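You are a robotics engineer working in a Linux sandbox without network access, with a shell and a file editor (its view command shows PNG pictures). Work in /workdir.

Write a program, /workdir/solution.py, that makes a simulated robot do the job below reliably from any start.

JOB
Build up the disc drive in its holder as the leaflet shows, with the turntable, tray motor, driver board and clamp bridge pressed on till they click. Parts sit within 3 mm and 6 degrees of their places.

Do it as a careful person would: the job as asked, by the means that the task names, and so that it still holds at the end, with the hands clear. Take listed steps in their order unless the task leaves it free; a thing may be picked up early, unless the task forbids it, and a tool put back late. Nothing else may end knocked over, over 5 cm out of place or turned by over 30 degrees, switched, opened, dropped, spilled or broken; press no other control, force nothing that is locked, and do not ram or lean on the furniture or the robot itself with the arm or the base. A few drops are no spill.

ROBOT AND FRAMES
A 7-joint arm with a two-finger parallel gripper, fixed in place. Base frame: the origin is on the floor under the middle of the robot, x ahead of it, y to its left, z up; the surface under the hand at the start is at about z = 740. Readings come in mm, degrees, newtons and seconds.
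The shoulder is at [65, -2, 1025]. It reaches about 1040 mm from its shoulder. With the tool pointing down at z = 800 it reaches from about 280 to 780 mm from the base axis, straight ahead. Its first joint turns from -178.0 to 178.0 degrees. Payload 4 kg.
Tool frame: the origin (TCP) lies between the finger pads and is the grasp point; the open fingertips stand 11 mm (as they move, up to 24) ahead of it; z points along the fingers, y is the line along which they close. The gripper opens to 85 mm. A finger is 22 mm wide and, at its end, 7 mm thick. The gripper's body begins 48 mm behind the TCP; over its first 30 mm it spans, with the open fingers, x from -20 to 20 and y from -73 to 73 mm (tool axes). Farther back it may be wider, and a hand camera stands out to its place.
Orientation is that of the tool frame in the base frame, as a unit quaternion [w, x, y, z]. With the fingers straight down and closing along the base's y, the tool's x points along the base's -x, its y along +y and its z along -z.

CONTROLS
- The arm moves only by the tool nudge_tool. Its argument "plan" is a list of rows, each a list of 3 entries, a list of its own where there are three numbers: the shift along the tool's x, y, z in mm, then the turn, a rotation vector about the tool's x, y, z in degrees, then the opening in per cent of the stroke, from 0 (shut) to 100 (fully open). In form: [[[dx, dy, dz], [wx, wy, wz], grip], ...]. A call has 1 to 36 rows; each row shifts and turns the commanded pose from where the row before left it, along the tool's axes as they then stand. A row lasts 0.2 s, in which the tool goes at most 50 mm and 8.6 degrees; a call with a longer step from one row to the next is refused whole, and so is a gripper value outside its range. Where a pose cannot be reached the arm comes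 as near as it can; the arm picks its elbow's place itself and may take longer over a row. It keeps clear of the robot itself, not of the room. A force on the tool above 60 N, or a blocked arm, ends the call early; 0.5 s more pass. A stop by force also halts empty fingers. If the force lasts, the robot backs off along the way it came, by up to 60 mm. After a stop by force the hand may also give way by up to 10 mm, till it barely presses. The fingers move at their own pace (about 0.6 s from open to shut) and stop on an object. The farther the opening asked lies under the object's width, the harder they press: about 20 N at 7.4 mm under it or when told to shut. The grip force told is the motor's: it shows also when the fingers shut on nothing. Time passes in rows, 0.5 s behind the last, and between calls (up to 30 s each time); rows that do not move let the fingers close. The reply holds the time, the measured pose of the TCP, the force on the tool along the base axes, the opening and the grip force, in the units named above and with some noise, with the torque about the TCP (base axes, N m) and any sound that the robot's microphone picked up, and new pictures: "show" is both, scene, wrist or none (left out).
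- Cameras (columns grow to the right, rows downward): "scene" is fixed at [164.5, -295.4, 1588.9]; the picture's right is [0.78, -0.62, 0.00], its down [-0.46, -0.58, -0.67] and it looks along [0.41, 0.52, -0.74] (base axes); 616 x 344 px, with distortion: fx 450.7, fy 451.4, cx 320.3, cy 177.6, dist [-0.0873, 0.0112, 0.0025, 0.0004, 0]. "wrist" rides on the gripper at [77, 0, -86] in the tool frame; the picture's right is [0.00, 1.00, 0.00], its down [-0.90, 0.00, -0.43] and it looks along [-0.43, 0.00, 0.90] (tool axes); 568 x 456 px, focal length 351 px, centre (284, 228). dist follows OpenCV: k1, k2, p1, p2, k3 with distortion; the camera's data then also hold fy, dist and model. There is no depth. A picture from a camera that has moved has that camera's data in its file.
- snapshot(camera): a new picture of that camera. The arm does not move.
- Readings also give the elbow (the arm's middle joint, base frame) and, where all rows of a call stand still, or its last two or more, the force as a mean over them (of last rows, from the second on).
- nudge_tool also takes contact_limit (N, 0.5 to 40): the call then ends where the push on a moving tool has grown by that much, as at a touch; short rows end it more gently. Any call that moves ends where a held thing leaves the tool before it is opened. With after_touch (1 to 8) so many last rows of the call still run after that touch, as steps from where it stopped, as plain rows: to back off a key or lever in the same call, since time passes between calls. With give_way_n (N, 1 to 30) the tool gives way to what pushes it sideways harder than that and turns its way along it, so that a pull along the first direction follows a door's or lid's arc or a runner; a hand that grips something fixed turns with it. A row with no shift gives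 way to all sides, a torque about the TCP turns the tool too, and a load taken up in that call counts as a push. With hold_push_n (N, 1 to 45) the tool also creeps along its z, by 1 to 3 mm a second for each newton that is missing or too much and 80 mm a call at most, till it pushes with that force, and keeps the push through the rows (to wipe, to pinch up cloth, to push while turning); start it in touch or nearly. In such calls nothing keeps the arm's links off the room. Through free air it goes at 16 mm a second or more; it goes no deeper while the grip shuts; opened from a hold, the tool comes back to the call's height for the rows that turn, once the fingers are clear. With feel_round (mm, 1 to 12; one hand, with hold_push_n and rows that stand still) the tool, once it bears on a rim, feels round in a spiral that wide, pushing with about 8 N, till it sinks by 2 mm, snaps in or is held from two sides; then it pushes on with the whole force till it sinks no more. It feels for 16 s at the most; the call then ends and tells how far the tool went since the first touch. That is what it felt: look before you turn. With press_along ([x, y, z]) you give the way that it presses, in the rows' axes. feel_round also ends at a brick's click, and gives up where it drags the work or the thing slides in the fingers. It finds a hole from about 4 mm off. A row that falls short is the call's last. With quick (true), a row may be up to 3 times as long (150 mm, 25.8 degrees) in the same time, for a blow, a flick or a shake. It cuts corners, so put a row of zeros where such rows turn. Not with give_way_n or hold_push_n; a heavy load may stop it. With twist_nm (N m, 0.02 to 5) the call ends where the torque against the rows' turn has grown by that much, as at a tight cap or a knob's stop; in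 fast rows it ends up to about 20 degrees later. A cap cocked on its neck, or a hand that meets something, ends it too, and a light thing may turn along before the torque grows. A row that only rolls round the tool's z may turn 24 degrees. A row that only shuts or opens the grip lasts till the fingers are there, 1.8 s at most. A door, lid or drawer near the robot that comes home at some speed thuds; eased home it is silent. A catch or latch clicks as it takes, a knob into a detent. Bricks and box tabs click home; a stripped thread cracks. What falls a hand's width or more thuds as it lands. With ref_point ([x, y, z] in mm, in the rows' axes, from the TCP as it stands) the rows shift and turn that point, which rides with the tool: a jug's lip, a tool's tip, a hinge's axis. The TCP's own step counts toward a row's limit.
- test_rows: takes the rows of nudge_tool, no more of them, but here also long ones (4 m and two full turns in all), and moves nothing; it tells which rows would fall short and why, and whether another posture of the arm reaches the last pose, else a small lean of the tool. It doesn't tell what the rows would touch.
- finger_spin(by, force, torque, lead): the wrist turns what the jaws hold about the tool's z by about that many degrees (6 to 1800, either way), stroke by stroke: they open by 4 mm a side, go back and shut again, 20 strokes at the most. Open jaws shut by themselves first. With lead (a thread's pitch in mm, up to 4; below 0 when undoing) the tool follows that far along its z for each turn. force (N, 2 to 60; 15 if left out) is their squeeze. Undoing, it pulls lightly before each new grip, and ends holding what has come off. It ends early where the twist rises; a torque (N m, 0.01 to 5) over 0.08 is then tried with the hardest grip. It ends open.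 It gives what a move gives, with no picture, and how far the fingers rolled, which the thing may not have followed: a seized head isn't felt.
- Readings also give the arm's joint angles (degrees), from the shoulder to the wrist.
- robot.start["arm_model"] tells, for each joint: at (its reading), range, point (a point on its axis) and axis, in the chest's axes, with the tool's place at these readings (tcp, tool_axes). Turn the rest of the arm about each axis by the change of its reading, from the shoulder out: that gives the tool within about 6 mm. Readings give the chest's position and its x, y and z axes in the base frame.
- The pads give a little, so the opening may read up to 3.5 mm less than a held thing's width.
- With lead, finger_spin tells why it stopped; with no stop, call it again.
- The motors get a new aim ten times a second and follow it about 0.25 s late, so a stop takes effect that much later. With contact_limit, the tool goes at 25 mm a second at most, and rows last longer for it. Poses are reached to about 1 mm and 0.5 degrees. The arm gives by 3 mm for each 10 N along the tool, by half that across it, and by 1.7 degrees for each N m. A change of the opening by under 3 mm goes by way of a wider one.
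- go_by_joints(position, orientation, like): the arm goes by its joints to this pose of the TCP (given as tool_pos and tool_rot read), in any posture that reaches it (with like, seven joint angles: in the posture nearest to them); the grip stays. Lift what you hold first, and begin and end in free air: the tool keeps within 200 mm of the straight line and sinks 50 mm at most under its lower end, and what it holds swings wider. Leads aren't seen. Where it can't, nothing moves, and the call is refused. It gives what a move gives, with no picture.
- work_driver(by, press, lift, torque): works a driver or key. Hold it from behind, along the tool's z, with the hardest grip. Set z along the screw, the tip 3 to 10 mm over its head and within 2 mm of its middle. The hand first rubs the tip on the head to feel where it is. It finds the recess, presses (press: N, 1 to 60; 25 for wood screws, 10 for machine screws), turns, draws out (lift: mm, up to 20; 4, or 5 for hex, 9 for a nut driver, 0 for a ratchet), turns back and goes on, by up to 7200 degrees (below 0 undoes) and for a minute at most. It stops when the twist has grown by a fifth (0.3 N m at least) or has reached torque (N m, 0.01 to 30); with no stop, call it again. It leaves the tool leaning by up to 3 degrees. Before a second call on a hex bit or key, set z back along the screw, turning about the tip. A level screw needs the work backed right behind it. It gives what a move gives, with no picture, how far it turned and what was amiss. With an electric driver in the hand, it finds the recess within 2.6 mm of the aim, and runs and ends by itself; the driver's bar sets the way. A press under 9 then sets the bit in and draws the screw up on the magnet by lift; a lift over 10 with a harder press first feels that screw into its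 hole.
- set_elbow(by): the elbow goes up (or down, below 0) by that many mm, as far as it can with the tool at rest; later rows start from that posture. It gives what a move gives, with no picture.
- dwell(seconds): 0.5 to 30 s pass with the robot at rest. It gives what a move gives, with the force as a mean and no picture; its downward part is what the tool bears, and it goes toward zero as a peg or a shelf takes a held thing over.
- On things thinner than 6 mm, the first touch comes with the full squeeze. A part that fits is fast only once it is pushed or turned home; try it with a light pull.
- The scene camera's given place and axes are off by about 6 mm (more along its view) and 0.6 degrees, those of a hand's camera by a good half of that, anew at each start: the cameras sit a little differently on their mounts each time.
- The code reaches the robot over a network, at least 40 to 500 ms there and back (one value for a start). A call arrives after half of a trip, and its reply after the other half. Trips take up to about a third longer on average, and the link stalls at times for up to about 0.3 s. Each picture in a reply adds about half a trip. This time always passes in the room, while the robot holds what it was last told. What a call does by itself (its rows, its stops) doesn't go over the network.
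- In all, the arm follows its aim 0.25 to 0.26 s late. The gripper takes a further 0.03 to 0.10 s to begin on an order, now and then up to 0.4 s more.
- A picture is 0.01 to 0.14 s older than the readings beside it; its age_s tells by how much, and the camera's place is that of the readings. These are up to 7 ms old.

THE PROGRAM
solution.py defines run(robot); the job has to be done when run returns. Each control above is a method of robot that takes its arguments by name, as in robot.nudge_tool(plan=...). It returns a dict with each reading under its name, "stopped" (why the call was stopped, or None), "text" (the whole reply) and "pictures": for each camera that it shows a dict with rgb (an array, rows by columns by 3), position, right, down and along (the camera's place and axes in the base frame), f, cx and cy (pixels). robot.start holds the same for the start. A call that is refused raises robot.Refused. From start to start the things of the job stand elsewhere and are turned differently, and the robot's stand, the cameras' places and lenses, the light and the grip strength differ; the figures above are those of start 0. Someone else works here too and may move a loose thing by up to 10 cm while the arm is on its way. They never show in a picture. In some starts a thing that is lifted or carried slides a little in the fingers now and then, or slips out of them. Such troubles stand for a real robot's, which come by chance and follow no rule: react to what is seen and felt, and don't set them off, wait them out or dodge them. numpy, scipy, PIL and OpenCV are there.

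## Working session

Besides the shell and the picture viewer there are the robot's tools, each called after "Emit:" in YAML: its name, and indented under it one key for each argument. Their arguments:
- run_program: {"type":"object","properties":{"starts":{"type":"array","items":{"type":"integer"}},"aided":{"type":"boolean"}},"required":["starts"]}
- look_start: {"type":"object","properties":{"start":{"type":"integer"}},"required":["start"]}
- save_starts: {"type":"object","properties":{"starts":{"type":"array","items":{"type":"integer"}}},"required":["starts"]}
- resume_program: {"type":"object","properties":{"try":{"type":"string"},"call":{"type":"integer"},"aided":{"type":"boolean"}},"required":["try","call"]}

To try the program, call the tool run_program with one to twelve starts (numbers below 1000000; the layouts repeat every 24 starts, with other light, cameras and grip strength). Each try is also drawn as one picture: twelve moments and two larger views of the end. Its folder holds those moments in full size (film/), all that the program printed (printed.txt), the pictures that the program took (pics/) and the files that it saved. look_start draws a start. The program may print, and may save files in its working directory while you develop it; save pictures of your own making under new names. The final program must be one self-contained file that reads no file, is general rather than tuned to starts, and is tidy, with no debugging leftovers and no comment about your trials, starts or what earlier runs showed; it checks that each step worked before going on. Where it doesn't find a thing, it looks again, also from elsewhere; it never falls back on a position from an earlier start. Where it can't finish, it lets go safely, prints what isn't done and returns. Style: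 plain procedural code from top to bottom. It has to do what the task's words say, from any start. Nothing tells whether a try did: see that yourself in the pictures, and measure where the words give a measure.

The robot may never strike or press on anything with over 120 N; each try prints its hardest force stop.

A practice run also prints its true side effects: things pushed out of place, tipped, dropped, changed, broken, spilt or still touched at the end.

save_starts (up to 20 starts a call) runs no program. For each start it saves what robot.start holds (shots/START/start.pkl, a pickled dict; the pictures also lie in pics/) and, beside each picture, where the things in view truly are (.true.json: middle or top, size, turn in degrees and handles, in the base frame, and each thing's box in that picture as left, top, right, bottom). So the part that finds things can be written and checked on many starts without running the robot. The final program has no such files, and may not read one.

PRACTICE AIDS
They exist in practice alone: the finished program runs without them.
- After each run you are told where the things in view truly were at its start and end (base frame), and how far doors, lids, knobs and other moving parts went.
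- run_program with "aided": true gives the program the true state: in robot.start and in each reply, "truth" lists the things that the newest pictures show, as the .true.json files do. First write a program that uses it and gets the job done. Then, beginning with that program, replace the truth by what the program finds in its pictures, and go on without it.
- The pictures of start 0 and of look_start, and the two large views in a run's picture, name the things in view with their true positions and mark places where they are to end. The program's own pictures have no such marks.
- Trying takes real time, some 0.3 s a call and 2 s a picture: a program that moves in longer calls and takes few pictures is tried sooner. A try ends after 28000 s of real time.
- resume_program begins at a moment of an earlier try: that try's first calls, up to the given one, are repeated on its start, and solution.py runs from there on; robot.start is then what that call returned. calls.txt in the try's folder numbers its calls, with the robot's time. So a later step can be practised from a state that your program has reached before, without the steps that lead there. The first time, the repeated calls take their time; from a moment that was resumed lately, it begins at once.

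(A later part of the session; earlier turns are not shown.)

View /workdir/v/a.png

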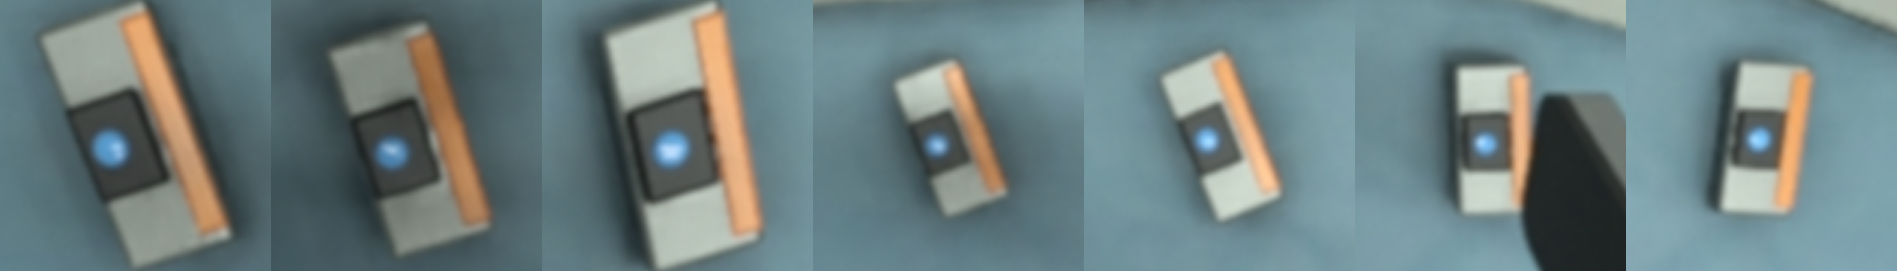

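```bash
cd /workdir && cmp solution.py old/final_047.py && echo same; ls; ls src; wc -l solution.py; cat src/4_find.py
```

```text
same
__pycache__
cat.py
dbg.py
dev.py
drops.txt
dv.py
e1.py
ed.py
eng.py
lib.py
m_big.py
m_big2.py
m_frame.py
m_parts.py
mk.sh
mkx.sh
old
only.txt
p1.py
pics
resume.txt
runs
shots
sm.sh
sm2.sh
solution.py
src
start0
t1.py
t10.py
t11.py
t12.py
t13.py
t14.py
t15.py
t16.py
t17.py
t18.py
t19.py
t2.py
t20.py
t21.py
t22.py
t23.py
t24.py
t25.py
t26.py
t27.py
t28.py
t29.py
t3.py
t30.py
t31.py
t32.py
t33.py
t34.py
t35.py
t36.py
t37.py
t38.py
t39.py
t4.py
t40.py
t41.py
t42.py
t43.py
t44.py
t45.py
t46.py
t47.py
t48.py
t49.py
t5.py
t50.py
t51.py
t52.py
t53.py
t54.py
t55.py
t56.py
t57.py
t58.py
t59.py
t6.py
t60.py
t61.py
t62.py
t63.py
t64.txt
t65.py
t66.py
t67.py
t68.py
t69.py
t7.py
t8.py
t9.py
tl.py
v
x1.py
x10.py
x2.py
x3.py
x4.py
x5.py
x6.py
x7.py
x8.py
x9.py
1_geometry.py
2_models.py
3_fit.py
4_find.py
4_rods.py
5_motion.py
6_grip.py
7_look.py
8_job.py
2100 solution.py
# ---------------------------------------------------------------- finding things

# Ranges of warmth, greenness and lightness: logarithms, measured against the table's colour.
COLOURS = {'table': ((-0.07, 0.08), (-0.03, 0.03), (-0.9, 0.35)),
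           'black': ((0.24, 0.40), (-0.08, -0.01), (-4.0, -0.25)),
           'grey': ((0.31, 0.35), (-0.04, -0.01), (-0.3, 0.45)),
           'metal': ((0.24, 0.33), (-0.07, -0.035), (-0.2, 1.2)),
           'white': ((0.38, 0.44), (-0.06, -0.01), (0.1, 1.2)),
           'olive': ((0.46, 0.58), (-0.02, 0.05), (-0.8, 1.2)),
           'orange': ((1.0, 1.3), (-0.2, 0.08), (-1.5, 0.7)),
           'yellow': ((0.8, 1.3), (0.1, 0.35), (-1.2, 0.8)),
           'green': ((0.2, 0.5), (0.15, 1.2), (-1.9, 0.2)),
           'blue': ((-0.9, -0.3), (-0.12, 0.1), (-1.6, 0.6)),
           'glint': ((0.08, 0.38), (-0.07, 0.0), (-0.8, 1.2))}
COLOUR_SLACK = (0.03, 0.02, 0.15)
TABLE_LOW, TABLE_HIGH = np.array([270.0, -360.0]), np.array([980.0, 660.0])
CONVINCING, SURE, LIKELY, POSSIBLE = 0.65, 0.38, 0.25, 0.1
TILT_RINGS = ((0, 1), (25, 6), (50, 8), (90, 12), (135, 8), (180, 1))


def shades(rgb):
    red, green, blue = np.moveaxis(np.log(rgb + 2), -1, 0)
    return np.stack([red - blue, green - (red + blue) / 2, (red + green + blue) / 3], -1)


def toned_down(values):
    """Shades with very strong warm or cool colours brought back to a common strength."""
    excess = values[..., :1] - np.clip(values[..., :1], -0.9, 1.3)
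    return values - excess * np.float32([1, 0, 0]) - abs(excess) * np.float32([0, 0.37, -0.33])


def table_shade(views):
    """The table's colour: the commonest one among the cooler half of all pixels."""
    values = np.vstack([shades(image_of(view)[view.clear > 0][::20]) for view in views])
    values = values[values[:, 0] < np.median(values[:, 0])]
    counts, bounds = np.histogram(values[:, 0], np.arange(-1, 1, 0.02))
    return np.median(values[abs(values[:, 0] - bounds[counts.argmax()] - 0.01) < 0.04], 0)


def colour_likeness(image, colour):
    """How well each pixel has this colour, from 0 to 1.

    A glint must also stand out from what is round it; glare may hide any of the light colours.
    """
    values = toned_down(shades(image) - state.table_shade)
    table = (abs(values[..., 0]) < 0.06) & (values[..., 2] > -0.8)
    if table.mean() > 0.03:
        values[..., 2] -= np.median(values[table, 2])
    excess = (values - np.clip(values, *np.float32(COLOURS[colour]).T)) / np.float32(COLOUR_SLACK)
    match = np.exp(-np.square(excess).sum(2))
    if colour == 'glint':
        round_about = shades(np.float32(cv2.medianBlur(np.uint8(image), 19)))
        warmer, _, lighter = np.moveaxis(shades(image) - round_about, -1, 0)
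        grain = cv2.GaussianBlur(abs(lighter - cv2.GaussianBlur(lighter, (0, 0), 1.5)), (0, 0), 1.2)
        match *= np.clip(4 * abs(warmer) + 4 * np.maximum(lighter, 0) + 12 * grain - 0.2, 0, 1)
    elif colour in ('metal', 'olive', 'white'):
        match[image.max(2) > 243] = 0.6
    return match


@lru_cache(16)
def colour_map(view, colour):
    """The likeness to a colour where the view is clear. It is kept with the view, in a byte for each pixel."""
    if colour not in view.maps:
        view.maps[colour] = np.uint8(255.9 * colour_likeness(image_of(view), colour))
    return view.maps[colour] * view.clear / np.float32(255)


def change_map(view, before):
    """How much each pixel differs from an earlier view from nearly the same place, from 0 to 255.

    What is much wider than a part is taken for a shadow.
    """
    uv = np.stack(np.meshgrid(*map(np.arange, view.clear.shape[::-1])), -1)
    uv = project(before, on_level(view, uv, state.table_z + 20))
    new, old = (shades(cv2.GaussianBlur(image, (0, 0), 0.8) + 8)
                for image in (image_of(view), sample(image_of(before), uv)))
    new -= cv2.medianBlur(np.uint8(np.clip(128 + 200 * (new - old), 0, 255)), 101) / 200 - 0.64
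    excess = (new - np.clip(new, cv2.erode(old, None), cv2.dilate(old, None))) / (0.06, 0.04, 0.08)
    return np.uint8(255.9 * (1 - np.exp(-np.square(excess).sum(2))) * is_clear(before, uv))


def make_grid(low, high, cell):
    xy = np.stack(np.meshgrid(*(np.float32(np.arange(low[k], high[k], cell)) for k in (0, 1))), -1)
    return Record(low=np.float64(xy[0, 0]), cell=cell, xy=xy)


def onto_grid(view, image, grid, z):
    """What a picture shows on a level grid at height z."""
    M = inv(camera_pose(view))[:3] @ [[grid.cell, 0, grid.low[0]], [0, grid.cell, grid.low[1]], [0, 0, z], [0, 0, 1]]
    K = np.array([[view.focal, 0, view.centre[0]], [0, view.focal, view.centre[1]], [0, 0, 1]])
    return cv2.warpPerspective(image, K @ M, grid.xy.shape[1::-1], flags=cv2.INTER_LINEAR | cv2.WARP_INVERSE_MAP)


def colour_on_grid(views, colour, grid, z):
    """The mean of the views' colour maps on a level grid."""
    seen = sum(onto_grid(view, np.float32(view.clear), grid, z) for view in views)
    return sum(onto_grid(view, colour_map(view, colour), grid, z) for view in views) / (seen + 0.2)


def from_above(model, T, grid):
    """The height of a model over each cell of a grid (-inf where it is not), and the shape on top there."""
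    heights, shapes = np.full(grid.xy.shape[:2], -np.inf, np.float32), np.full(grid.xy.shape[:2], -1, np.int8)
    corners = apply(T, model.corners)[:, :2]
    near = ((grid.xy >= corners.min(0)) & (grid.xy <= corners.max(0))).all(2)
    depth = cast(model, apply(inv(T), np.c_[grid.xy[near], np.full(near.sum(), 2000)]), -T[2, :3])
    heights[near], shapes[near] = 2000 - depth.min(1), depth.argmin(1)
    return heights, np.where(heights > -np.inf, shapes, -1)


def on_grid(grid, values, points):
    """The values of the cells under points."""
    i, j = (((points[..., k] - grid.low[k]) / grid.cell + 0.5).astype(int) for k in (0, 1))
    return values.reshape(-1, *values.shape[2:]).take(j * values.shape[1] + i, 0, mode='clip')


def bare_ground():
    """A height map of the empty table. `tall` is to hold what the travelling hand must keep away from."""
    ground = make_grid(TABLE_LOW - 100, TABLE_HIGH + 150, 1.0)
    ground.heights = ground.least = ground.tall = np.full(ground.xy.shape[:2], state.table_z, np.float32)
    return ground


def add_to_ground(thing):
    """Enters a thing that stays where it is into the height map."""
    ground = state.ground
    ground.heights = np.maximum(ground.heights, from_above(thing.kind.model, thing.T, ground)[0])
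    ground.least, ground.most = cv2.erode(ground.heights, np.ones((4, 4))), cv2.dilate(ground.heights, np.ones((4, 4)))


def resting(thing, T, shifts=np.zeros((1, 3))):
    """How plausible it is, from 0 to 1, that a loose thing lies so: not in the ground, nor far over it."""
    model = thing.model
    points = apply(T, np.vstack([model.points[::1 + len(model.points) // 60], model.flanks[::3, :3]]))
    points[len(points) - len(model.flanks[::3]):, 2] -= model.flanks[::3, 3] * np.hypot(*T[:2, 2])
    points = points + shifts[:, None]
    sunk = (on_grid(state.ground, state.ground.least, points) - points[..., 2]).max(1)
    afloat = (points[..., 2] - on_grid(state.ground, state.ground.most, points)).min(1)
    sunk, afloat = np.maximum([sunk, afloat], 1) - 1
    return np.exp(-(sunk / 2.5) ** 2) * (0.6 + 0.4 * np.exp(-(afloat / 2) ** 2))


def templates(thing, cell):
    """Weights for the colours of a resting thing seen from above; and the heights of its mark and its middle."""
    model = thing.model
    T = pose(-thing.lying @ model.middle, thing.lying)
    corners = apply(T, model.corners)
    border = int(np.ceil(max(4, corners[:, :2].min() / -12) / cell))
    half = cell * (np.ceil(norm(corners[:, :2], axis=1).max() / cell) + border + 7 * (thing is ROD))
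    grid = make_grid((-half, -half), (half + cell / 2,) * 2, cell)
    heights, shapes = from_above(model, T, grid)
    colours = np.array(model.colours + [None])[shapes]
    weights = {c: (colours == c) / np.sqrt((colours == c).sum()) for c in set(colours.flat) - {None}}
    weights[thing.colour] *= 2
    total = sum(w.sum() for w in weights.values())
    ring = (cv2.dilate(np.uint8(shapes >= 0), np.ones((2 * border + 1,) * 2)) > 0) & (shapes < 0)
    ring = ring / ring.sum()
    if thing is ROD:
        past_ends = (abs(grid.xy[..., 0]) < 2) & (abs(grid.xy[..., 1]) > 33)
        ring += 0.7 * past_ends / past_ends.sum()
    weights[thing.colour] -= weights[thing.colour].sum() * ring
    mark = np.median(heights[colours == thing.colour])
    return {c: np.float32(w / total) for c, w in weights.items()}, mark - corners[:, 2].min(), -corners[:, 2].min()


def in_frame(xy):
    """Which points of the table lie within the drive frame."""
    return (abs((xy - state.frame.T[:2, 3]) @ state.frame.T[:2, :2]) < (64, 86)).all(-1)


def candidates(thing, views, low, high, levels, count):
    """The likeliest places of a thing by its colours, as poses of its middle; for a rod, outside the frame."""
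    grid = make_grid(low, high, 1.4 if thing is ROD else max(thing.step, 2.0))
    weights, mark, middle = templates(thing, grid.cell)
    size = len(weights[thing.colour])
    turn = 360 if len(thing.turns) == 1 else 180 if len(thing.turns) == 2 or thing is ROD else 1
    best, where = np.zeros(grid.xy.shape[:2], np.float32), np.zeros(grid.xy.shape[:2] + (2,))
    floor = on_grid(state.ground, state.ground.least, grid.xy)
    for level in levels:
        maps = {c: colour_on_grid(views, c, grid, state.table_z + level + mark) for c in weights}
        for yaw in np.arange(0, turn, 6 if thing is ROD else 10):
            M = cv2.getRotationMatrix2D((size // 2, size // 2), -yaw, 1)
            score = sum(cv2.filter2D(maps[c], -1, cv2.warpAffine(w, M, (size, size)), borderType=cv2.BORDER_CONSTANT)
                        for c, w in weights.items())
            score *= floor < state.table_z + level + 4
            where[score > best] = level, yaw
            best = np.maximum(best, score)
    best[on_grid(state.ground, state.ground.tall, grid.xy) > state.table_z + 25] = 0
    if thing is ROD:
        best[in_frame(grid.xy)] = 0
    found = []
    while len(found) < count and best.max() > 0.04:
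        at = np.unravel_index(best.argmax(), best.shape)
        found.append(pose((*grid.xy[at], state.table_z + where[at][0] + middle), rot(z=where[at][1])))
        best[norm(grid.xy - grid.xy[at], axis=2) < np.clip(0.3 * size * grid.cell, 12, 20 if thing.holds else 60)] = 0
    return found


def attitudes(thing, T):
    """Ways a part may lie, as turns (base axes) from the level pose T."""
    if thing is ROD:
        return [rot(z=yaw) @ rot(*tilt * np.cross(UP, T[:3, 2])) for yaw in (-3, 0, 3) for tilt in (0, -11, 11)]
    rings = TILT_RINGS[:4] if thing.reversible else TILT_RINGS if thing.turns is ROUND else ((0, 1), (13, 6))
    tilts = [rot(*rot(z=360 * k / n) @ [tilt, 0, 0]) for tilt, n in rings for k in range(n)]
    return [R @ rot(z=yaw) for R in tilts for yaw in ((0, 180) if len(thing.turns) == 1 else (0,))]


def showing(views, point, count=4):
    """The nearest views that show a point."""
    views = [view for view in views if is_clear(view, project(view, point))]
    return sorted(views, key=lambda view: norm(view.given[:3, 3] - point))[:count]


def colour_samples(thing, T, view, covers=()):
    """Pixels by the colour that they should have; under None, those round the thing."""
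    corners = project(view, apply(T, thing.model.corners))
    middle, size, turn = cv2.minAreaRect(np.float32(np.clip(corners, -200, 800)))
    spread = np.mgrid[-0.5:0.5:26j, -0.5:0.5:26j].reshape(2, -1).T * np.add(size, 8)
    uv, shapes = shapes_at(thing.model, T, view, middle + spread @ rot(z=turn)[:2, :2].T, covers)
    colours = np.array([c or 'any' for c in thing.model.colours] + [None])[shapes]
    return {c: uv[colours == c] for c in set(colours) - {'any'}}


def rod_strip(T, view, along, across):
    """The pixels at these distances from a rod's middle: along it (columns) and across it (rows)."""
    middle = apply(T, ROD.model.middle)
    side = unit(np.cross(T[:3, 2], camera_pose(view)[:3, 3] - middle))
    return project(view, middle + np.outer(along, T[:3, 2]) + np.outer(across, side)[:, None])


def rod_likeness(T, view):
    """How much a view shows a thin, sparkling bar here that stands out from both its sides and has free ends."""
    along = np.arange(-40, 41)
    uv = rod_strip(T, view, along, np.arange(-5.25, 5.3, 0.75))
    strip = shades(sample(image_of(view), uv)) * [10, 10, 5]
    clear = is_clear(view, uv).all(0)
    on_rod = clear & (abs(along) < 28)
    if on_rod.sum() < 20:
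        return 0.0
    bar, (low, high) = strip[5:10, on_rod], np.sort(strip[[2, -3]][:, on_rod], 0)
    ridge = np.minimum(norm(bar - np.clip(bar, low, high), axis=2).max(0), 0.85)
    ridge /= 1 + np.square((high - low) / 3).sum(1)
    apart = np.minimum(norm(strip - strip[0], axis=2), norm(strip - strip[-1], axis=2))
    goes_on = np.clip(apart[2:-2].max(0) - 0.3, 0, 1) * clear
    ends = sorted(np.median(goes_on[sign * along > 32]) for sign in SIDES)
    sparkle = np.median(abs(np.diff(bar[..., 2], 2)).max(0))
    darker = np.median(low[:, 2] - bar[..., 2].min(0))
    return (ridge.mean() * (1 - 0.8 * ends[0]) * (1 - 0.4 * ends[1])
            * np.clip(sparkle / 0.25, 0.3, 1) * np.clip(2.5 - darker, 0, 1))


def gleam(T, views):
    """How much more it glints on a rod in this pose than beside it and past its ends."""
    total = 0.0
    for view in views:
        uv = rod_strip(T, view, np.arange(-37.5, 38), [-4, -3, -1.2, 0, 1.2, 3, 4])
        glint = sample(colour_map(view, 'glint'), uv)
        ridge = (glint[2:5].mean(0) - glint[[0, 1, 5, 6]].mean(0)) * is_clear(view, uv[3])
        total += ridge[8:-8].sum() - ridge[:8].sum() - ridge[-8:].sum()
    return total / 60 / max(len(views), 1)


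def fit_rod(T, views, measure, level=False):
    """Moves a rod to where the views give most of a measure, free to tilt or kept level."""
    along, side = T[:3, 2], unit(np.cross(UP, T[:3, 2]))
    freedom = [(*side, 0, 0, 0), (0, 0, 0, 0, 0, 2), (*along, 0, 0, 0)]
    freedom += [] if level else [(0, 0, 1, 0, 0, 0), (0, 0, 0, *2 * side)]
    best = measure(T, views)
    for size in (4, 2, 2, 1, 1, 0.5, 0.5, 0.25):
        for change in size * np.vstack([freedom, np.negative(freedom)]):
            other = shifted(turned(ROD, T, rot(*change[3:])), change[:3])
            score = measure(other, views)
            if score > best:
                T, best = other, score
    return T


def colour_match(thing, T, view, covers):
    """How well the pixels on a thing have its colours, and those round it have not."""
    match = {c: sample(colour_map(view, c or thing.colour), uv[None]).mean()
             for c, uv in colour_samples(thing, T, view, covers).items()}
    spill = match.pop(None, 0)
    return np.sqrt(match[thing.colour] * np.mean(list(match.values()))) * (1 - spill) if thing.colour in match else 0.0


def agreement(thing, T, views, covers=()):
    """How well a thing in this pose explains the views' edges and colours, from 0 to 1."""
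    scores, counts = [0], [10]
    for view in views:
        support, count = edge_support(thing.model, T, view, covers)
        if count and thing is ROD:
            scores.append(rod_likeness(T, view) * np.sqrt(max(gleam(T, [view]), 0)))
        elif count:
            scores.append(support * colour_match(thing, T, view, covers))
        counts += [count] * bool(count)
    return float(np.average(scores, weights=counts))


def best_shift(thing, T, views, radius, covers=(), loose=False):
    """Shifts a pose by up to `radius` (along x, y, z) to where edges and colours agree most; gives score and pose."""
    shifts = np.mgrid[-1:1:15j, -1:1:15j, -1:1:9j].reshape(3, -1).T * radius
    middle = apply(T, thing.model.middle)
    total = 0.1 - 1e-4 * np.square(shifts).sum(1)
    for view in views:
        offsets = np.round(project(view, middle + shifts) - project(view, middle)).astype(int)
        reach = min(abs(offsets).max(), 40)
        scores = shift_scores(view, *visible_edges(thing.model, T, view, covers)[1:], reach)
        groups = [(c or thing.colour, uv[::1 + len(uv) // 120], 0.4 if c == thing.colour else 0.15 if c else -0.4)
                  for c, uv in colour_samples(thing, T, view, covers).items()]
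        if thing is ROD:
            past_ends = np.outer(np.r_[-14:-3, 64:75], UP)
            groups.append(('glint', project(view, apply(T, past_ends)), -0.3))
        for colour, uv, weight in groups:
            scores += shifted_sums(colour_map(view, colour), uv, np.full(len(uv), weight / len(uv)), reach)
        total += scores[tuple(np.clip(offsets, -reach, reach).T[::-1] + reach)]
    if loose:
        total *= resting(thing, T, shifts)
    return total.max(), shifted(T, shifts[total.argmax()])


def middle_of(part):
    return apply(part.T, part.kind.model.middle)


def turned(thing, T, R):
    """A pose turned by R (base axes) about the thing's middle."""
    middle = apply(T, thing.model.middle)
    return pose(middle, R) @ shifted(T, -middle)


def levelled(thing, T):
    """The pose without tilt, on the ground that lies under the thing's middle."""
    axis = T[:3, 2] if thing is ROD else T[:3, :3] @ thing.lying[2]
    T = turned(thing, T, rot(*turn_onto(axis, axis * [1, 1, 0] if thing is ROD else UP)))
    floor = on_grid(state.ground, state.ground.least, apply(T, thing.model.middle))
    return shifted(T, UP * (floor - apply(T, thing.model.points)[:, 2].min()))


def not_sunk(thing, T):
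    """The pose raised as far as the thing would reach into the ground."""
    points = apply(T, thing.model.points)
    return shifted(T, UP * np.clip((on_grid(state.ground, state.ground.least, points) - points[:, 2]).max(), 0, 1.5))


def fit_loose(thing, T, views, level=False):
    """A loose part fitted to the edges, free to tilt or kept level."""
    if thing is ROD:
        T = fit_rod(T, views, gleam, level)
    else:
        slack = (3, 3, 0.01, 0.01, 0.01, 15) if level else (3, 3, 3, 15, 15, 15)
        reaches = (8, 6, 4, 3, 2, 2, 1.5) if thing.step >= 2 else (4, 3, 2, 2, 1.5)
        T = fit(thing.model, T, views, reaches, slack, covers=state.covers)
    score = agreement(thing, T, views, state.covers) * resting(thing, T)[0]
    return Record(kind=thing, T=T, score=score * (1.2 if level else 1))


def best_of(thing, guesses, views, radius, count):
    """Fits the most promising guesses at a loose part, and the best one once more as lying level."""
    ranked = [best_shift(thing, T, views, (radius,) * 3, state.covers, True) for T in guesses]
    ranked.sort(key=lambda guess: -guess[0])
    best = max((fit_loose(thing, T, views) for _, T in ranked[:count]), key=lambda part: part.score)
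    T = best_shift(thing, levelled(thing, best.T), views, (4, 4, 0), state.covers)[1]
    return max(best, fit_loose(thing, T, views, level=True), key=lambda part: part.score)


def polish(part, views):
    """Tries other attitudes, and then poses round the best one, until none explains the views better."""
    thing = part.kind
    angle = 150 / norm(np.ptp(thing.model.corners, axis=0)) + 4
    level = levelled(thing, part.T)
    guesses = [turned(thing, level, R) for R in attitudes(thing, level)]
    for first in (True, False, False, False):
        other = best_of(thing, guesses, views, 7 if first else 4, 18)
        if other.score > part.score + 0.005:
            part = other
        elif not first:
            break
        guesses = [turned(thing, part.T, rot(*a * axis)) for a in (angle, -angle) for axis in np.eye(3)]
    return part


def find_parts(thing, views, low, high, levels, count, taken):
    """Possible parts of one kind within a rectangle and away from the points taken, the best first."""
    found = []
    for place in candidates(thing, views, low, high, levels, count):
        T = place @ pose(R=thing.lying) @ pose(-thing.model.middle)
        near = showing(views, place[:3, 3])
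        turns = attitudes(thing, T)
        for tried in ([R for R in turns if R[2, 2] > 0.999], turns):
            part = best_of(thing, [turned(thing, T, R) for R in tried], near, 7, 3)
            if all(norm(middle_of(part) - point) > 8 for point in taken):
                if part.score > CONVINCING:
                    return [part]
                taken = [*taken, middle_of(part)] if tried is turns else taken
                found += [part] * (tried is turns)
    return sorted(found, key=lambda part: -part.score)


def right_way_round(thing, T, views):
    """A pose or its half turn, whichever has more of its edges in the views."""
    def support(T):
        shares, counts = np.transpose([edge_support(thing.model, T, view) for view in views])
        return shares @ counts / (counts.sum() + 1)
    return max(T, T @ pose(R=rot(z=180)), key=support)


def find_fixture(thing, views, low, high, others=()):
    """The best fit of something large that stands level on the table, apart from the others."""
    found = [Record(kind=thing, T=np.eye(4), score=0.0)]
    places = candidates(thing, views, low, high, (0,), 8)
    slack = (30, 30, 0.01, 0.001, 0.001, 10)
    for place in [T for T in places if all(norm(T[:2, 3] - other.T[:2, 3]) > 120 for other in others)][:2]:
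        for turn in (0, 180):
            T = place @ pose(R=rot(z=turn)) @ pose(-thing.model.middle)
            near = sorted(views, key=lambda view: -is_clear(view, project(view, apply(T, thing.model.points))).sum())
            T = fit(thing.model, T, near[:4], (24, 14, 7, 7, 5, 4, 3), slack)
            T = fit(thing.model, right_way_round(thing, T, near[:8]), near[:4], (3, 2), slack)
            found.append(Record(kind=thing, T=T, score=agreement(thing, T, near[:4])))
    return max(found, key=lambda fixture: fixture.score)


def find_leaflet(views, low, high):
    """The leaflet leans back from its foot: the long near side of the largest white patch."""
    grid = make_grid(low, high, 2.0)
    white = np.uint8(colour_on_grid(views, 'white', grid, state.table_z) > 0.35)
    white = cv2.morphologyEx(white, cv2.MORPH_OPEN, np.ones((3, 3)))
    patches = cv2.findContours(white, cv2.RETR_EXTERNAL, cv2.CHAIN_APPROX_SIMPLE)[0]
    if not patches or cv2.contourArea(max(patches, key=cv2.contourArea)) < 1500:
        return []
    hull = cv2.convexHull(max(patches, key=cv2.contourArea))
    corners = grid.low + grid.cell * cv2.approxPolyDP(hull, 3, True)[:, 0]
    a, b = max(zip(corners, np.roll(corners, -1, 0)), key=lambda side: side[0][1] - side[1][1])
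    return [Record(kind=LEAFLET, T=pose((*(a + b) / 2, state.table_z), rot(z=heading(b - a)) @ LEAFLET.lying))]
```

```bash
cd /workdir && cat src/7_look.py; cat t69.py; cat dv.py
```

```text
# ---------------------------------------------------------------- looking round

FRAME_VIEWS = ((0, 25, 230), (0, 0, 200), (-90, 0, 200), (-90, 30, 200), (90, 30, 200), (90, 0, 200))
CLOSE_VIEWS = ((-25, -55), (45, 0), (-25, 55))
ROD_VIEWS = ((-135, -14), (-90, -14), (-45, -14), (0, 25), (45, -14), (90, -14), (135, -14))
LEVELS, CLOSE_LEVELS = (0, 8, 18), (0, 8, 19, 31, 46)
ON_DECK = (ROD, SLED, TURNTABLE)


def survey_poses(shift):
    """Poses from which the hand camera sees the whole table, row by row."""
    points = [(x - shift, y - shift, state.table_z) for row, x in enumerate((400, 530, 660, 780))
              for y in (-180, -25, 130, 285, 440)[::(-1) ** row]]
    return [T for T in (camera_over(np.array(point), 320) for point in points) if T is not None]


def survey(shift):
    views = []
    for T in survey_poses(shift):
        straighten_arm()
        views.append(view_from(T))
    return views


def measure_frame(views):
    """Finds the frame, looks at it from all sides, and fits both it and the camera's mount."""
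    frame = find_fixture(FRAME, views, TABLE_LOW, TABLE_HIGH)
    if frame.score < 0.01:
        return None
    middle = frame.T[:3, 3]
    poses = [camera_at(middle, height, heading(middle - SHOULDER) + psi, pitch) for psi, pitch, height in FRAME_VIEWS]
    close = [view_from(T) for T in poses if reachable(T)]
    straighten_arm()
    points = apply(frame.T, FRAME.model.points)
    views = close + [view for view in views if is_clear(view, project(view, points)).mean() > 0.5]
    slack = (20, 20, 20, 0.02, 0.02, 20)
    T = fit(FRAME.model, frame.T, views, (24, 16, 10, 4, 3), slack, calibrate=True)
    frame.T = fit(FRAME.model, right_way_round(FRAME, T, close), views, (10, 4, 3, 3, 2, 2), slack, calibrate=True)
    if abs(frame.T[2, 3] - state.table_z - 8) < 1.5:
        frame.T[2, 3], slack = state.table_z + 8, (20, 20, 0.001, 0.001, 0.001, 20)
    frame.T = fit(FRAME.model, frame.T, views, (2, 2, 1.5, 1.5), slack, calibrate=True)
    support = np.mean([edge_support(FRAME.model, frame.T, view)[0] for view in close])
    return frame if support > 0.55 else None


def find_walls():
    """The cells of the height map that lie beyond the table, as far as it was seen: there may be a wall."""
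    grid = make_grid(TABLE_LOW - 100, TABLE_HIGH + 150, 4.0)
    bare = np.uint8(colour_on_grid(state.survey, 'table', grid, state.table_z) > 0.5)
    bare = cv2.morphologyEx(bare, cv2.MORPH_OPEN, np.ones((4, 4)))
    corners = np.vstack([grid.xy[bare > 0], [(0, -500), (0, 500)]]) - state.ground.low
    room = cv2.fillConvexPoly(np.zeros(state.ground.heights.shape, np.uint8), cv2.convexHull(np.int32(corners)), 1)
    return cv2.dilate(room, np.ones((41, 41))) == 0


def find_free_spot():
    """A point of the bare table within easy reach, with as much room round it as there is."""
    grid = make_grid(TABLE_LOW, TABLE_HIGH, 4.0)
    bare = np.uint8(colour_on_grid(state.survey, 'table', grid, state.table_z) > 0.5)
    room = grid.cell * cv2.distanceTransform(np.pad(bare, 1), cv2.DIST_L2, 5)[1:-1, 1:-1]
    off_best_reach = np.maximum(abs(norm(grid.xy - SHOULDER[:2], axis=2) - 430) - 50, 0)
    merit = np.minimum(room, 90) - 0.5 * off_best_reach - 0.02 * abs(grid.xy[..., 1] - state.frame.T[1, 3])
    return np.r_[grid.xy[np.unravel_index(merit.argmax(), merit.shape)], state.table_z]


def forget(thing):
    """Blanks a thing out of the survey."""
    for view in state.survey:
        blank_out(view, thing)


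def map_ground():
    """Makes the height map from the survey: walls, leaflet, boards, and the frame with what is built in."""
    ground = state.ground = bare_ground()
    state.leaflet = find_leaflet(state.survey, TABLE_LOW, TABLE_HIGH + 70)
    ground.heights = ground.heights + np.float32(1000) * find_walls()
    for leaflet in state.leaflet:
        add_to_ground(leaflet)
        forget(leaflet)
    ground.tall = cv2.dilate(ground.heights, np.ones((21, 21)))
    state.boards = []
    for thing in (GREY_BOARD, DARK_BOARD):
        board = find_fixture(thing, state.survey, TABLE_LOW, TABLE_HIGH, [state.frame] + state.boards)
        if board.score > 0.15:
            state.boards.append(board)
    for thing in [state.frame] + state.boards + state.placed:
        add_to_ground(thing)
    state.covers = [state.frame] + [board for board in state.boards if board.kind is GREY_BOARD] + state.placed
    state.free_spot = find_free_spot()


def map_table():
    """Finds the frame and all that stands round it."""
    state.ground = bare_ground()
    move_by_joints(survey_poses(0)[0])
    for shift in (0, 40):
        state.mount, state.hand_margin = np.eye(4), 12
        state.survey = survey(shift)
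        state.table_shade = table_shade(state.survey)
        state.frame = measure_frame(state.survey)
        if state.frame:
            state.table_z, state.hand_margin = state.frame.T[2, 3] - 8, 4
            return map_ground()
    raise Trouble('the drive frame was not found')


def seat_of(step):
    return shifted(state.frame.T @ step.seat, state.deck_shift * (step.kind in ON_DECK))


def fit_near(thing, T, views):
    """The pose that the views give for a part that is within a few mm of T and about level."""
    covers = [other for other in state.covers if not (other.kind is thing and is_near(other.T, T, 3, 3))]
    T = best_shift(thing, T, views, (3.5, 3.5, 2), covers)[1]
    return fit(thing.model, T, views, (3, 2, 2, 1.5), (2, 2, 2, 1, 1, 2), covers=covers)


def measure_deck(views):
    """The deck has some play on its posts. Finds how far it stands off its seat."""
    seat = next(part.T for part in state.placed if part.kind is DECK)
    state.deck_shift = np.clip((fit_near(DECK, seat, views) - seat)[:3, 3], -1.2, 1.2) * [1, 1, 0]
    say('deck', state.deck_shift)


def loose_parts(thing, views, low, high, levels, count):
    """Possible parts of one kind, the best first; not those built in. If in doubt, also ones that have fallen over."""
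    taken = [middle_of(part) for part in state.placed]
    found = find_parts(thing, views, low, high, levels, count * 3 if thing is ROD else count, taken)
    if state.mishaps or not found or found[0].score < SURE:
        for other in FALLEN:
            found += find_parts(other, views, low, high, levels, count, taken) if other.name == thing.name else []
    return sorted(found, key=lambda part: -part.score)


def views_round(point, height):
    """Three views of a point from close by."""
    poses = [camera_over(point, height, aside) for aside in CLOSE_VIEWS]
    return [view_from(T) for T in poses if T is not None]


def refined(part, views):
    """A part that has been found, fitted as well as the views allow."""
    part = part if part.score > CONVINCING else polish(part, views)
    part.T, part.views = not_sunk(part.kind, part.T), views
    return part


def look_closely(thing, point):
    """Looks for a part at and round a point from close by; gives the likeliest with its views, or None."""
    for _ in range(3):
        views = views_round(point, 230 if thing.step >= 2 else 200)
        for view, other in product(views, state.leaflet + [part for part in state.placed if part.kind is thing]):
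            blank_out(view, other)
        found = loose_parts(thing, views, point[:2] - 130, point[:2] + 130, CLOSE_LEVELS, 3) if views else []
        part = max(found, key=lambda part: part.score + 0.1 * (norm(middle_of(part) - point) < 20), default=None)
        if part is None or part.score < POSSIBLE:
            return None
        if norm((middle_of(part) - point)[:2]) < 40:
            return refined(part, views)
        point = middle_of(part)
    return None


def view_frame():
    middle = state.frame.T[:3, 3]
    return views_round(middle + 20 * unit(middle * [1, 1, 0]), 250)


def look_in_frame(thing):
    """Looks for a part that has fallen into the frame, by what has changed there since the step began."""
    views, middle, changes = view_frame(), state.frame.T[:2, 3], []
    for view, before in zip(views, state.frame_views):
        maps = dict.fromkeys(COLOURS, change_map(view, before))
        changes.append(Record(**{**vars(view), 'maps': maps}))
    found = loose_parts(thing, changes, middle - 120, middle + 120, CLOSE_LEVELS, 3)
    if not found or found[0].score < POSSIBLE:
        return None
    part = refined(found[0], changes)
    part.views = views
    return part


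def stray_rod():
    """Looks into the frame from all round; gives a rod that lies there besides one built in before, or None."""
    middle, views = apply(state.frame.T, (0, 20, 15)), []
    for psi, best in ROD_VIEWS:
        poses = [camera_at(middle, 140 + pitch, heading(middle - SHOULDER) + psi, pitch) for pitch in (best, -5, 5, 15)]
        for T in [T for T in poses if reachable(T) and not grazes(T)][:1]:
            straighten_arm()
            views.append(view_from(T))
            keep('ring', psi=psi, first=best)
    measure_deck(views)
    rods = rods_in_frame(views)
    say('NOTE rods', *[(rod.score, (middle_of(rod) - state.frame.T[:3, 3]).round(1)) for rod in rods])
    for taken in [middle_of(part) for part in state.placed if part.kind is ROD]:
        rods.sort(key=lambda rod: -norm(middle_of(rod) - taken))
        if rods and norm(middle_of(rods[-1]) - taken) < 10:
            rods.pop()
    return rods[0] if rods else None


def locate(thing, hint):
    """Finds a loose part: at the hint, in the frame, by the survey, or on the boards; surveys anew if need be."""
    rod_at_frame = thing is ROD and hint is not None and norm(hint[:2] - state.frame.T[:2, 3]) < 120
    seen = [] if hint is None else [rod_at_frame and stray_rod() or look_closely(thing, hint)]

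    def best_score():
        return max((part.score for part in seen if part), default=0)

    if state.mishaps and thing in ON_DECK and best_score() < SURE and not rod_at_frame:
        seen.append(stray_rod() if thing is ROD else look_in_frame(thing))
    as_expected = best_score() > LIKELY and seen[0] and norm(middle_of(seen[0]) - hint) < 20
    enough = LIKELY if as_expected and state.mishaps % 4 < 3 else SURE
    for shift in (None, 40, -20)[hint is not None:]:
        if best_score() > enough:
            break
        if shift is not None:
            state.survey = survey(shift)
            map_ground()
        for guess in loose_parts(thing, state.survey, TABLE_LOW, TABLE_HIGH, LEVELS, 4)[:3]:
            if guess.score > POSSIBLE and best_score() < SURE:
                seen.append(look_closely(thing, middle_of(guess)))
        for board in state.boards:
            if best_score() < LIKELY:
                seen.append(look_closely(thing, board.T[:3, 3]))
        enough = SURE if shift is None else LIKELY
    if best_score() < LIKELY and thing is ROD:
        seen.append(stray_rod())
    if best_score() < LIKELY:
        raise Trouble('no %s was found' % thing.name)
    part = max(filter(None, seen), key=lambda part: part.score)
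    forget(part)
    return part


from dv import *
r='048_start150'; finalrun(r); print(state.frame.T[:3,3],state.table_shade)
for p in loose_parts(SLED,state.survey,TABLE_LOW,TABLE_HIGH,LEVELS,4)[:6]: print('survey',p.kind is SLED,'%.2f'%p.score,middle_of(p))
V=[pic(r,n) for n in (268,269,271)]; pt=np.array([432,0,748.])
F=loose_parts(SLED,V,pt[:2]-130,pt[:2]+130,CLOSE_LEVELS,3)
for p in F[:3]: print(p.kind is SLED,'%.2f'%p.score,middle_of(p),tilt_of(SLED,p.T))
p=[p for p in F if p.kind is SLED][0]; ims=[]
for v in V+showing(state.survey,pt,4):
    S=toned_down(shades(image_of(v))-state.table_shade); o=''
    for c,uv in colour_samples(SLED,p.T,v).items():
        if c in('orange','metal','black'): o+=' %s %s m%.2f'%(c,np.median(sample(np.float32(S),uv[None])[0],0),sample(colour_map(v,c),uv[None]).mean())
    print(v.n,'%.2f'%edge_support(SLED.model,p.T,v)[0],o); ims.append(show(v,at=pt,size=90,gam=1))
cv2.imwrite('v/a.png',np.hstack(ims)[...,::-1])
V=[pic(r,n) for n in (265,266,267)]; pt=np.array([616,456,762.])
for p in loose_parts(SLED,V,pt[:2]-130,pt[:2]+130,CLOSE_LEVELS,3)[:3]: print('bridge',p.kind is SLED,'%.2f'%p.score,middle_of(p),tilt_of(SLED,p.T))
"""dev helpers: loads src/*.py into this namespace"""
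import glob,pickle,json,time,sys,os
from tl import grid,save
for _f in sorted(glob.glob('/workdir/src/[0-9]*.py')): exec(compile(open(_f).read(),_f,'exec'))
np.set_printoptions(precision=2,suppress=True,linewidth=160)
def reset(h=None):
    state.offset=np.zeros(3); state.mount=np.eye(4) if h is None else pose(h[:3],rot(*h[3:])); state.hand_margin=12; state.leaflet=[]
def mount6(): return np.r_[state.mount[:3,3],rotvec(state.mount[:3,:3])]
def desc(T): return '(%.2f %.2f %.2f yaw %.1f tilt %.1f)'%(*T[:3,3],heading(T[:3,0]),angle_between(T[:3,2],UP))
def show(view,items=(),s=3,at=None,size=120,gam=0.7,mask=False):
    im=(255*(image_of(view)/255.)**gam).astype(np.uint8)
    if mask: im[view.clear==0,0]=160
    im=cv2.resize(im,None,fx=s,fy=s,interpolation=cv2.INTER_CUBIC)
    for k,(m,T) in enumerate(items):
        for u in visible_edges(m,T,view)[1]: cv2.circle(im,tuple(np.round((u+0.5)*s-0.5).astype(int)),1 if s>2.5 else 0,[(255,0,255),(0,255,0),(255,255,0)][k%3] if len(items)<4 else (255,0,255),-1)
    if at is not None:
        c=(project(view,at)+0.5)*s
        im=cv2.getRectSubPix(im,(int(size*s)//2*2+1,int(size*s)//2*2+1),(float(round(c[0])),float(round(c[1]))))
    return im
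SETS=[0,1,2,4,5,8,9,11,12,13,15,16,18]
def data(s): return pickle.load(open(glob.glob(f'/workdir/runs/01[01]_start{s}/log.pkl')[0],'rb'))
KINDS={s.kind.name:s.kind for s in STEPS}
def frame_truth(TR): return np.array([t for t in TR if t['name']=='drive frame'][0]['centre'][:2]+[748.])
def setup(s):
    L,TR=data(s); reset(); state.offset,state.mount,F=pickle.load(open('/workdir/v/cal.pkl','rb'))[s]; state.hand_margin=4
    return L,TR,F
def V_(r): return make_view(r['cam'],r['finger_gap'])
def label(im,t):
    im=np.ascontiguousarray(im); cv2.putText(im,t,(2,12),0,0.42,(255,255,0),1); return im
def perr(K,A,B):
    d=norm(apply(A,K.model.middle)-apply(B,K.model.middle))
    a=angle_between(A[:3,2],B[:3,2]); a=min(a,180-a) if K.reversible else a
    if K.turns is not ROUND: b=abs(wrap(heading(A[:3,0])-heading(B[:3,0]))); a=max(a,min(b,180-b) if len(K.turns)==2 else b)
    return d,a
def scene(s):
    L,TR,F=setup(s); state.table_z=F[2,3]-8
    V=[V_(r) for r in L[1:13]]; state.table_shade=table_shade(V); state.ground=bare_ground()
    f=f'/workdir/v/fix{s}.pkl'
    if not os.path.exists(f): pickle.dump([find_fixture(K,V,(280,-350),(1000,680),[Record(T=F)]).T for K in(GREY_BOARD,DARK_BOARD)]+[find_leaflet(V,(280,-350),(1050,680))[0].T],open(f,'wb'))
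    fx=[Record(kind=K,T=T) for K,T in zip((FRAME,GREY_BOARD,DARK_BOARD,LEAFLET),[F]+pickle.load(open(f,'rb')))]
    state.ground=bare_ground()
    for t in fx: add_to_ground(t)
    state.leaflet=fx[3:]; state.boards=fx[1:3]; state.placed=[]; state.frame=fx[0]; state.covers=fx[:2]; state.fixtures=fx
    return L,TR,F,V
def runlog(r):
    L,S=pickle.load(open(glob.glob(f'/workdir/runs/{r}/log.pkl')[0],'rb'))
    for e in L:
        if 'cam' in e and isinstance(e['cam']['rgb'],tuple): o,sh=e['cam']['rgb']; e['cam']['rgb']=np.asarray(np.memmap(glob.glob(f'/workdir/runs/{r}/rgb.bin')[0],np.uint8,'r',o,sh))
    state.offset,state.mount,state.table_z,state.table_shade=S['offset'],S['mount'],S['table_z'],S['shade']; state.hand_margin=4
    state.frame=Record(kind=FRAME,T=S['frame']); state.boards=[Record(kind=GREY_BOARD if 'grey' in n else DARK_BOARD,T=T) for n,T in S['boards']]
    state.ground=bare_ground()
    for t in [state.frame]+state.boards: add_to_ground(t)
    state.leaflet=[Record(kind=LEAFLET,T=T) for T in S.get('leaflet',[])]; [add_to_ground(t) for t in state.leaflet]; state.covers=[state.frame]+state.boards[:1]; state.placed=[]; state.deck_shift=np.zeros(3)
    return L
def say(*a): pass
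def keep(*a,**k): pass
def pic(r,n,gap=85.):
    f=f'/workdir/runs/{r}/pics/{int(n):03d}_wrist'; c=json.load(open(f+'.json')); c['rgb']=cv2.imread(f+'.png')[...,::-1].copy(); v=make_view(c,gap); v.n=n; return v
def picnums(r): return sorted(int(f.split('/')[-1].split('_')[0]) for f in glob.glob(f'/workdir/runs/{r}/pics/*_wrist.png'))
def finalrun(r,ground=True):
    """state from the pictures of a final-build run"""
    reset(); state.table_z=740.; state.placed=[]; state.mishaps=0; state.deck_shift=np.zeros(3); state.ground=bare_ground()
    V=[pic(r,n) for n in picnums(r)[1:30]]; k=next(i for i,v in enumerate(V) if v.given[2,3]<1030)
    state.survey=V[:k]; close=V[k:k+4]; state.table_shade=table_shade(state.survey)
    frame=find_fixture(FRAME,state.survey,TABLE_LOW,TABLE_HIGH); points=apply(frame.T,FRAME.model.points)
    views=close+[v for v in state.survey if is_clear(v,project(v,points)).mean()>0.5]; slack=(20,20,20,.02,.02,20)
    T=fit(FRAME.model,frame.T,views,(24,16,10,4,3),slack,calibrate=True)
    frame.T=fit(FRAME.model,right_way_round(FRAME,T,close),views,(10,4,3,3,2,2),slack,calibrate=True)
    state.frame=frame; state.table_z=frame.T[2,3]-8; state.hand_margin=4
    if ground: map_ground()
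```

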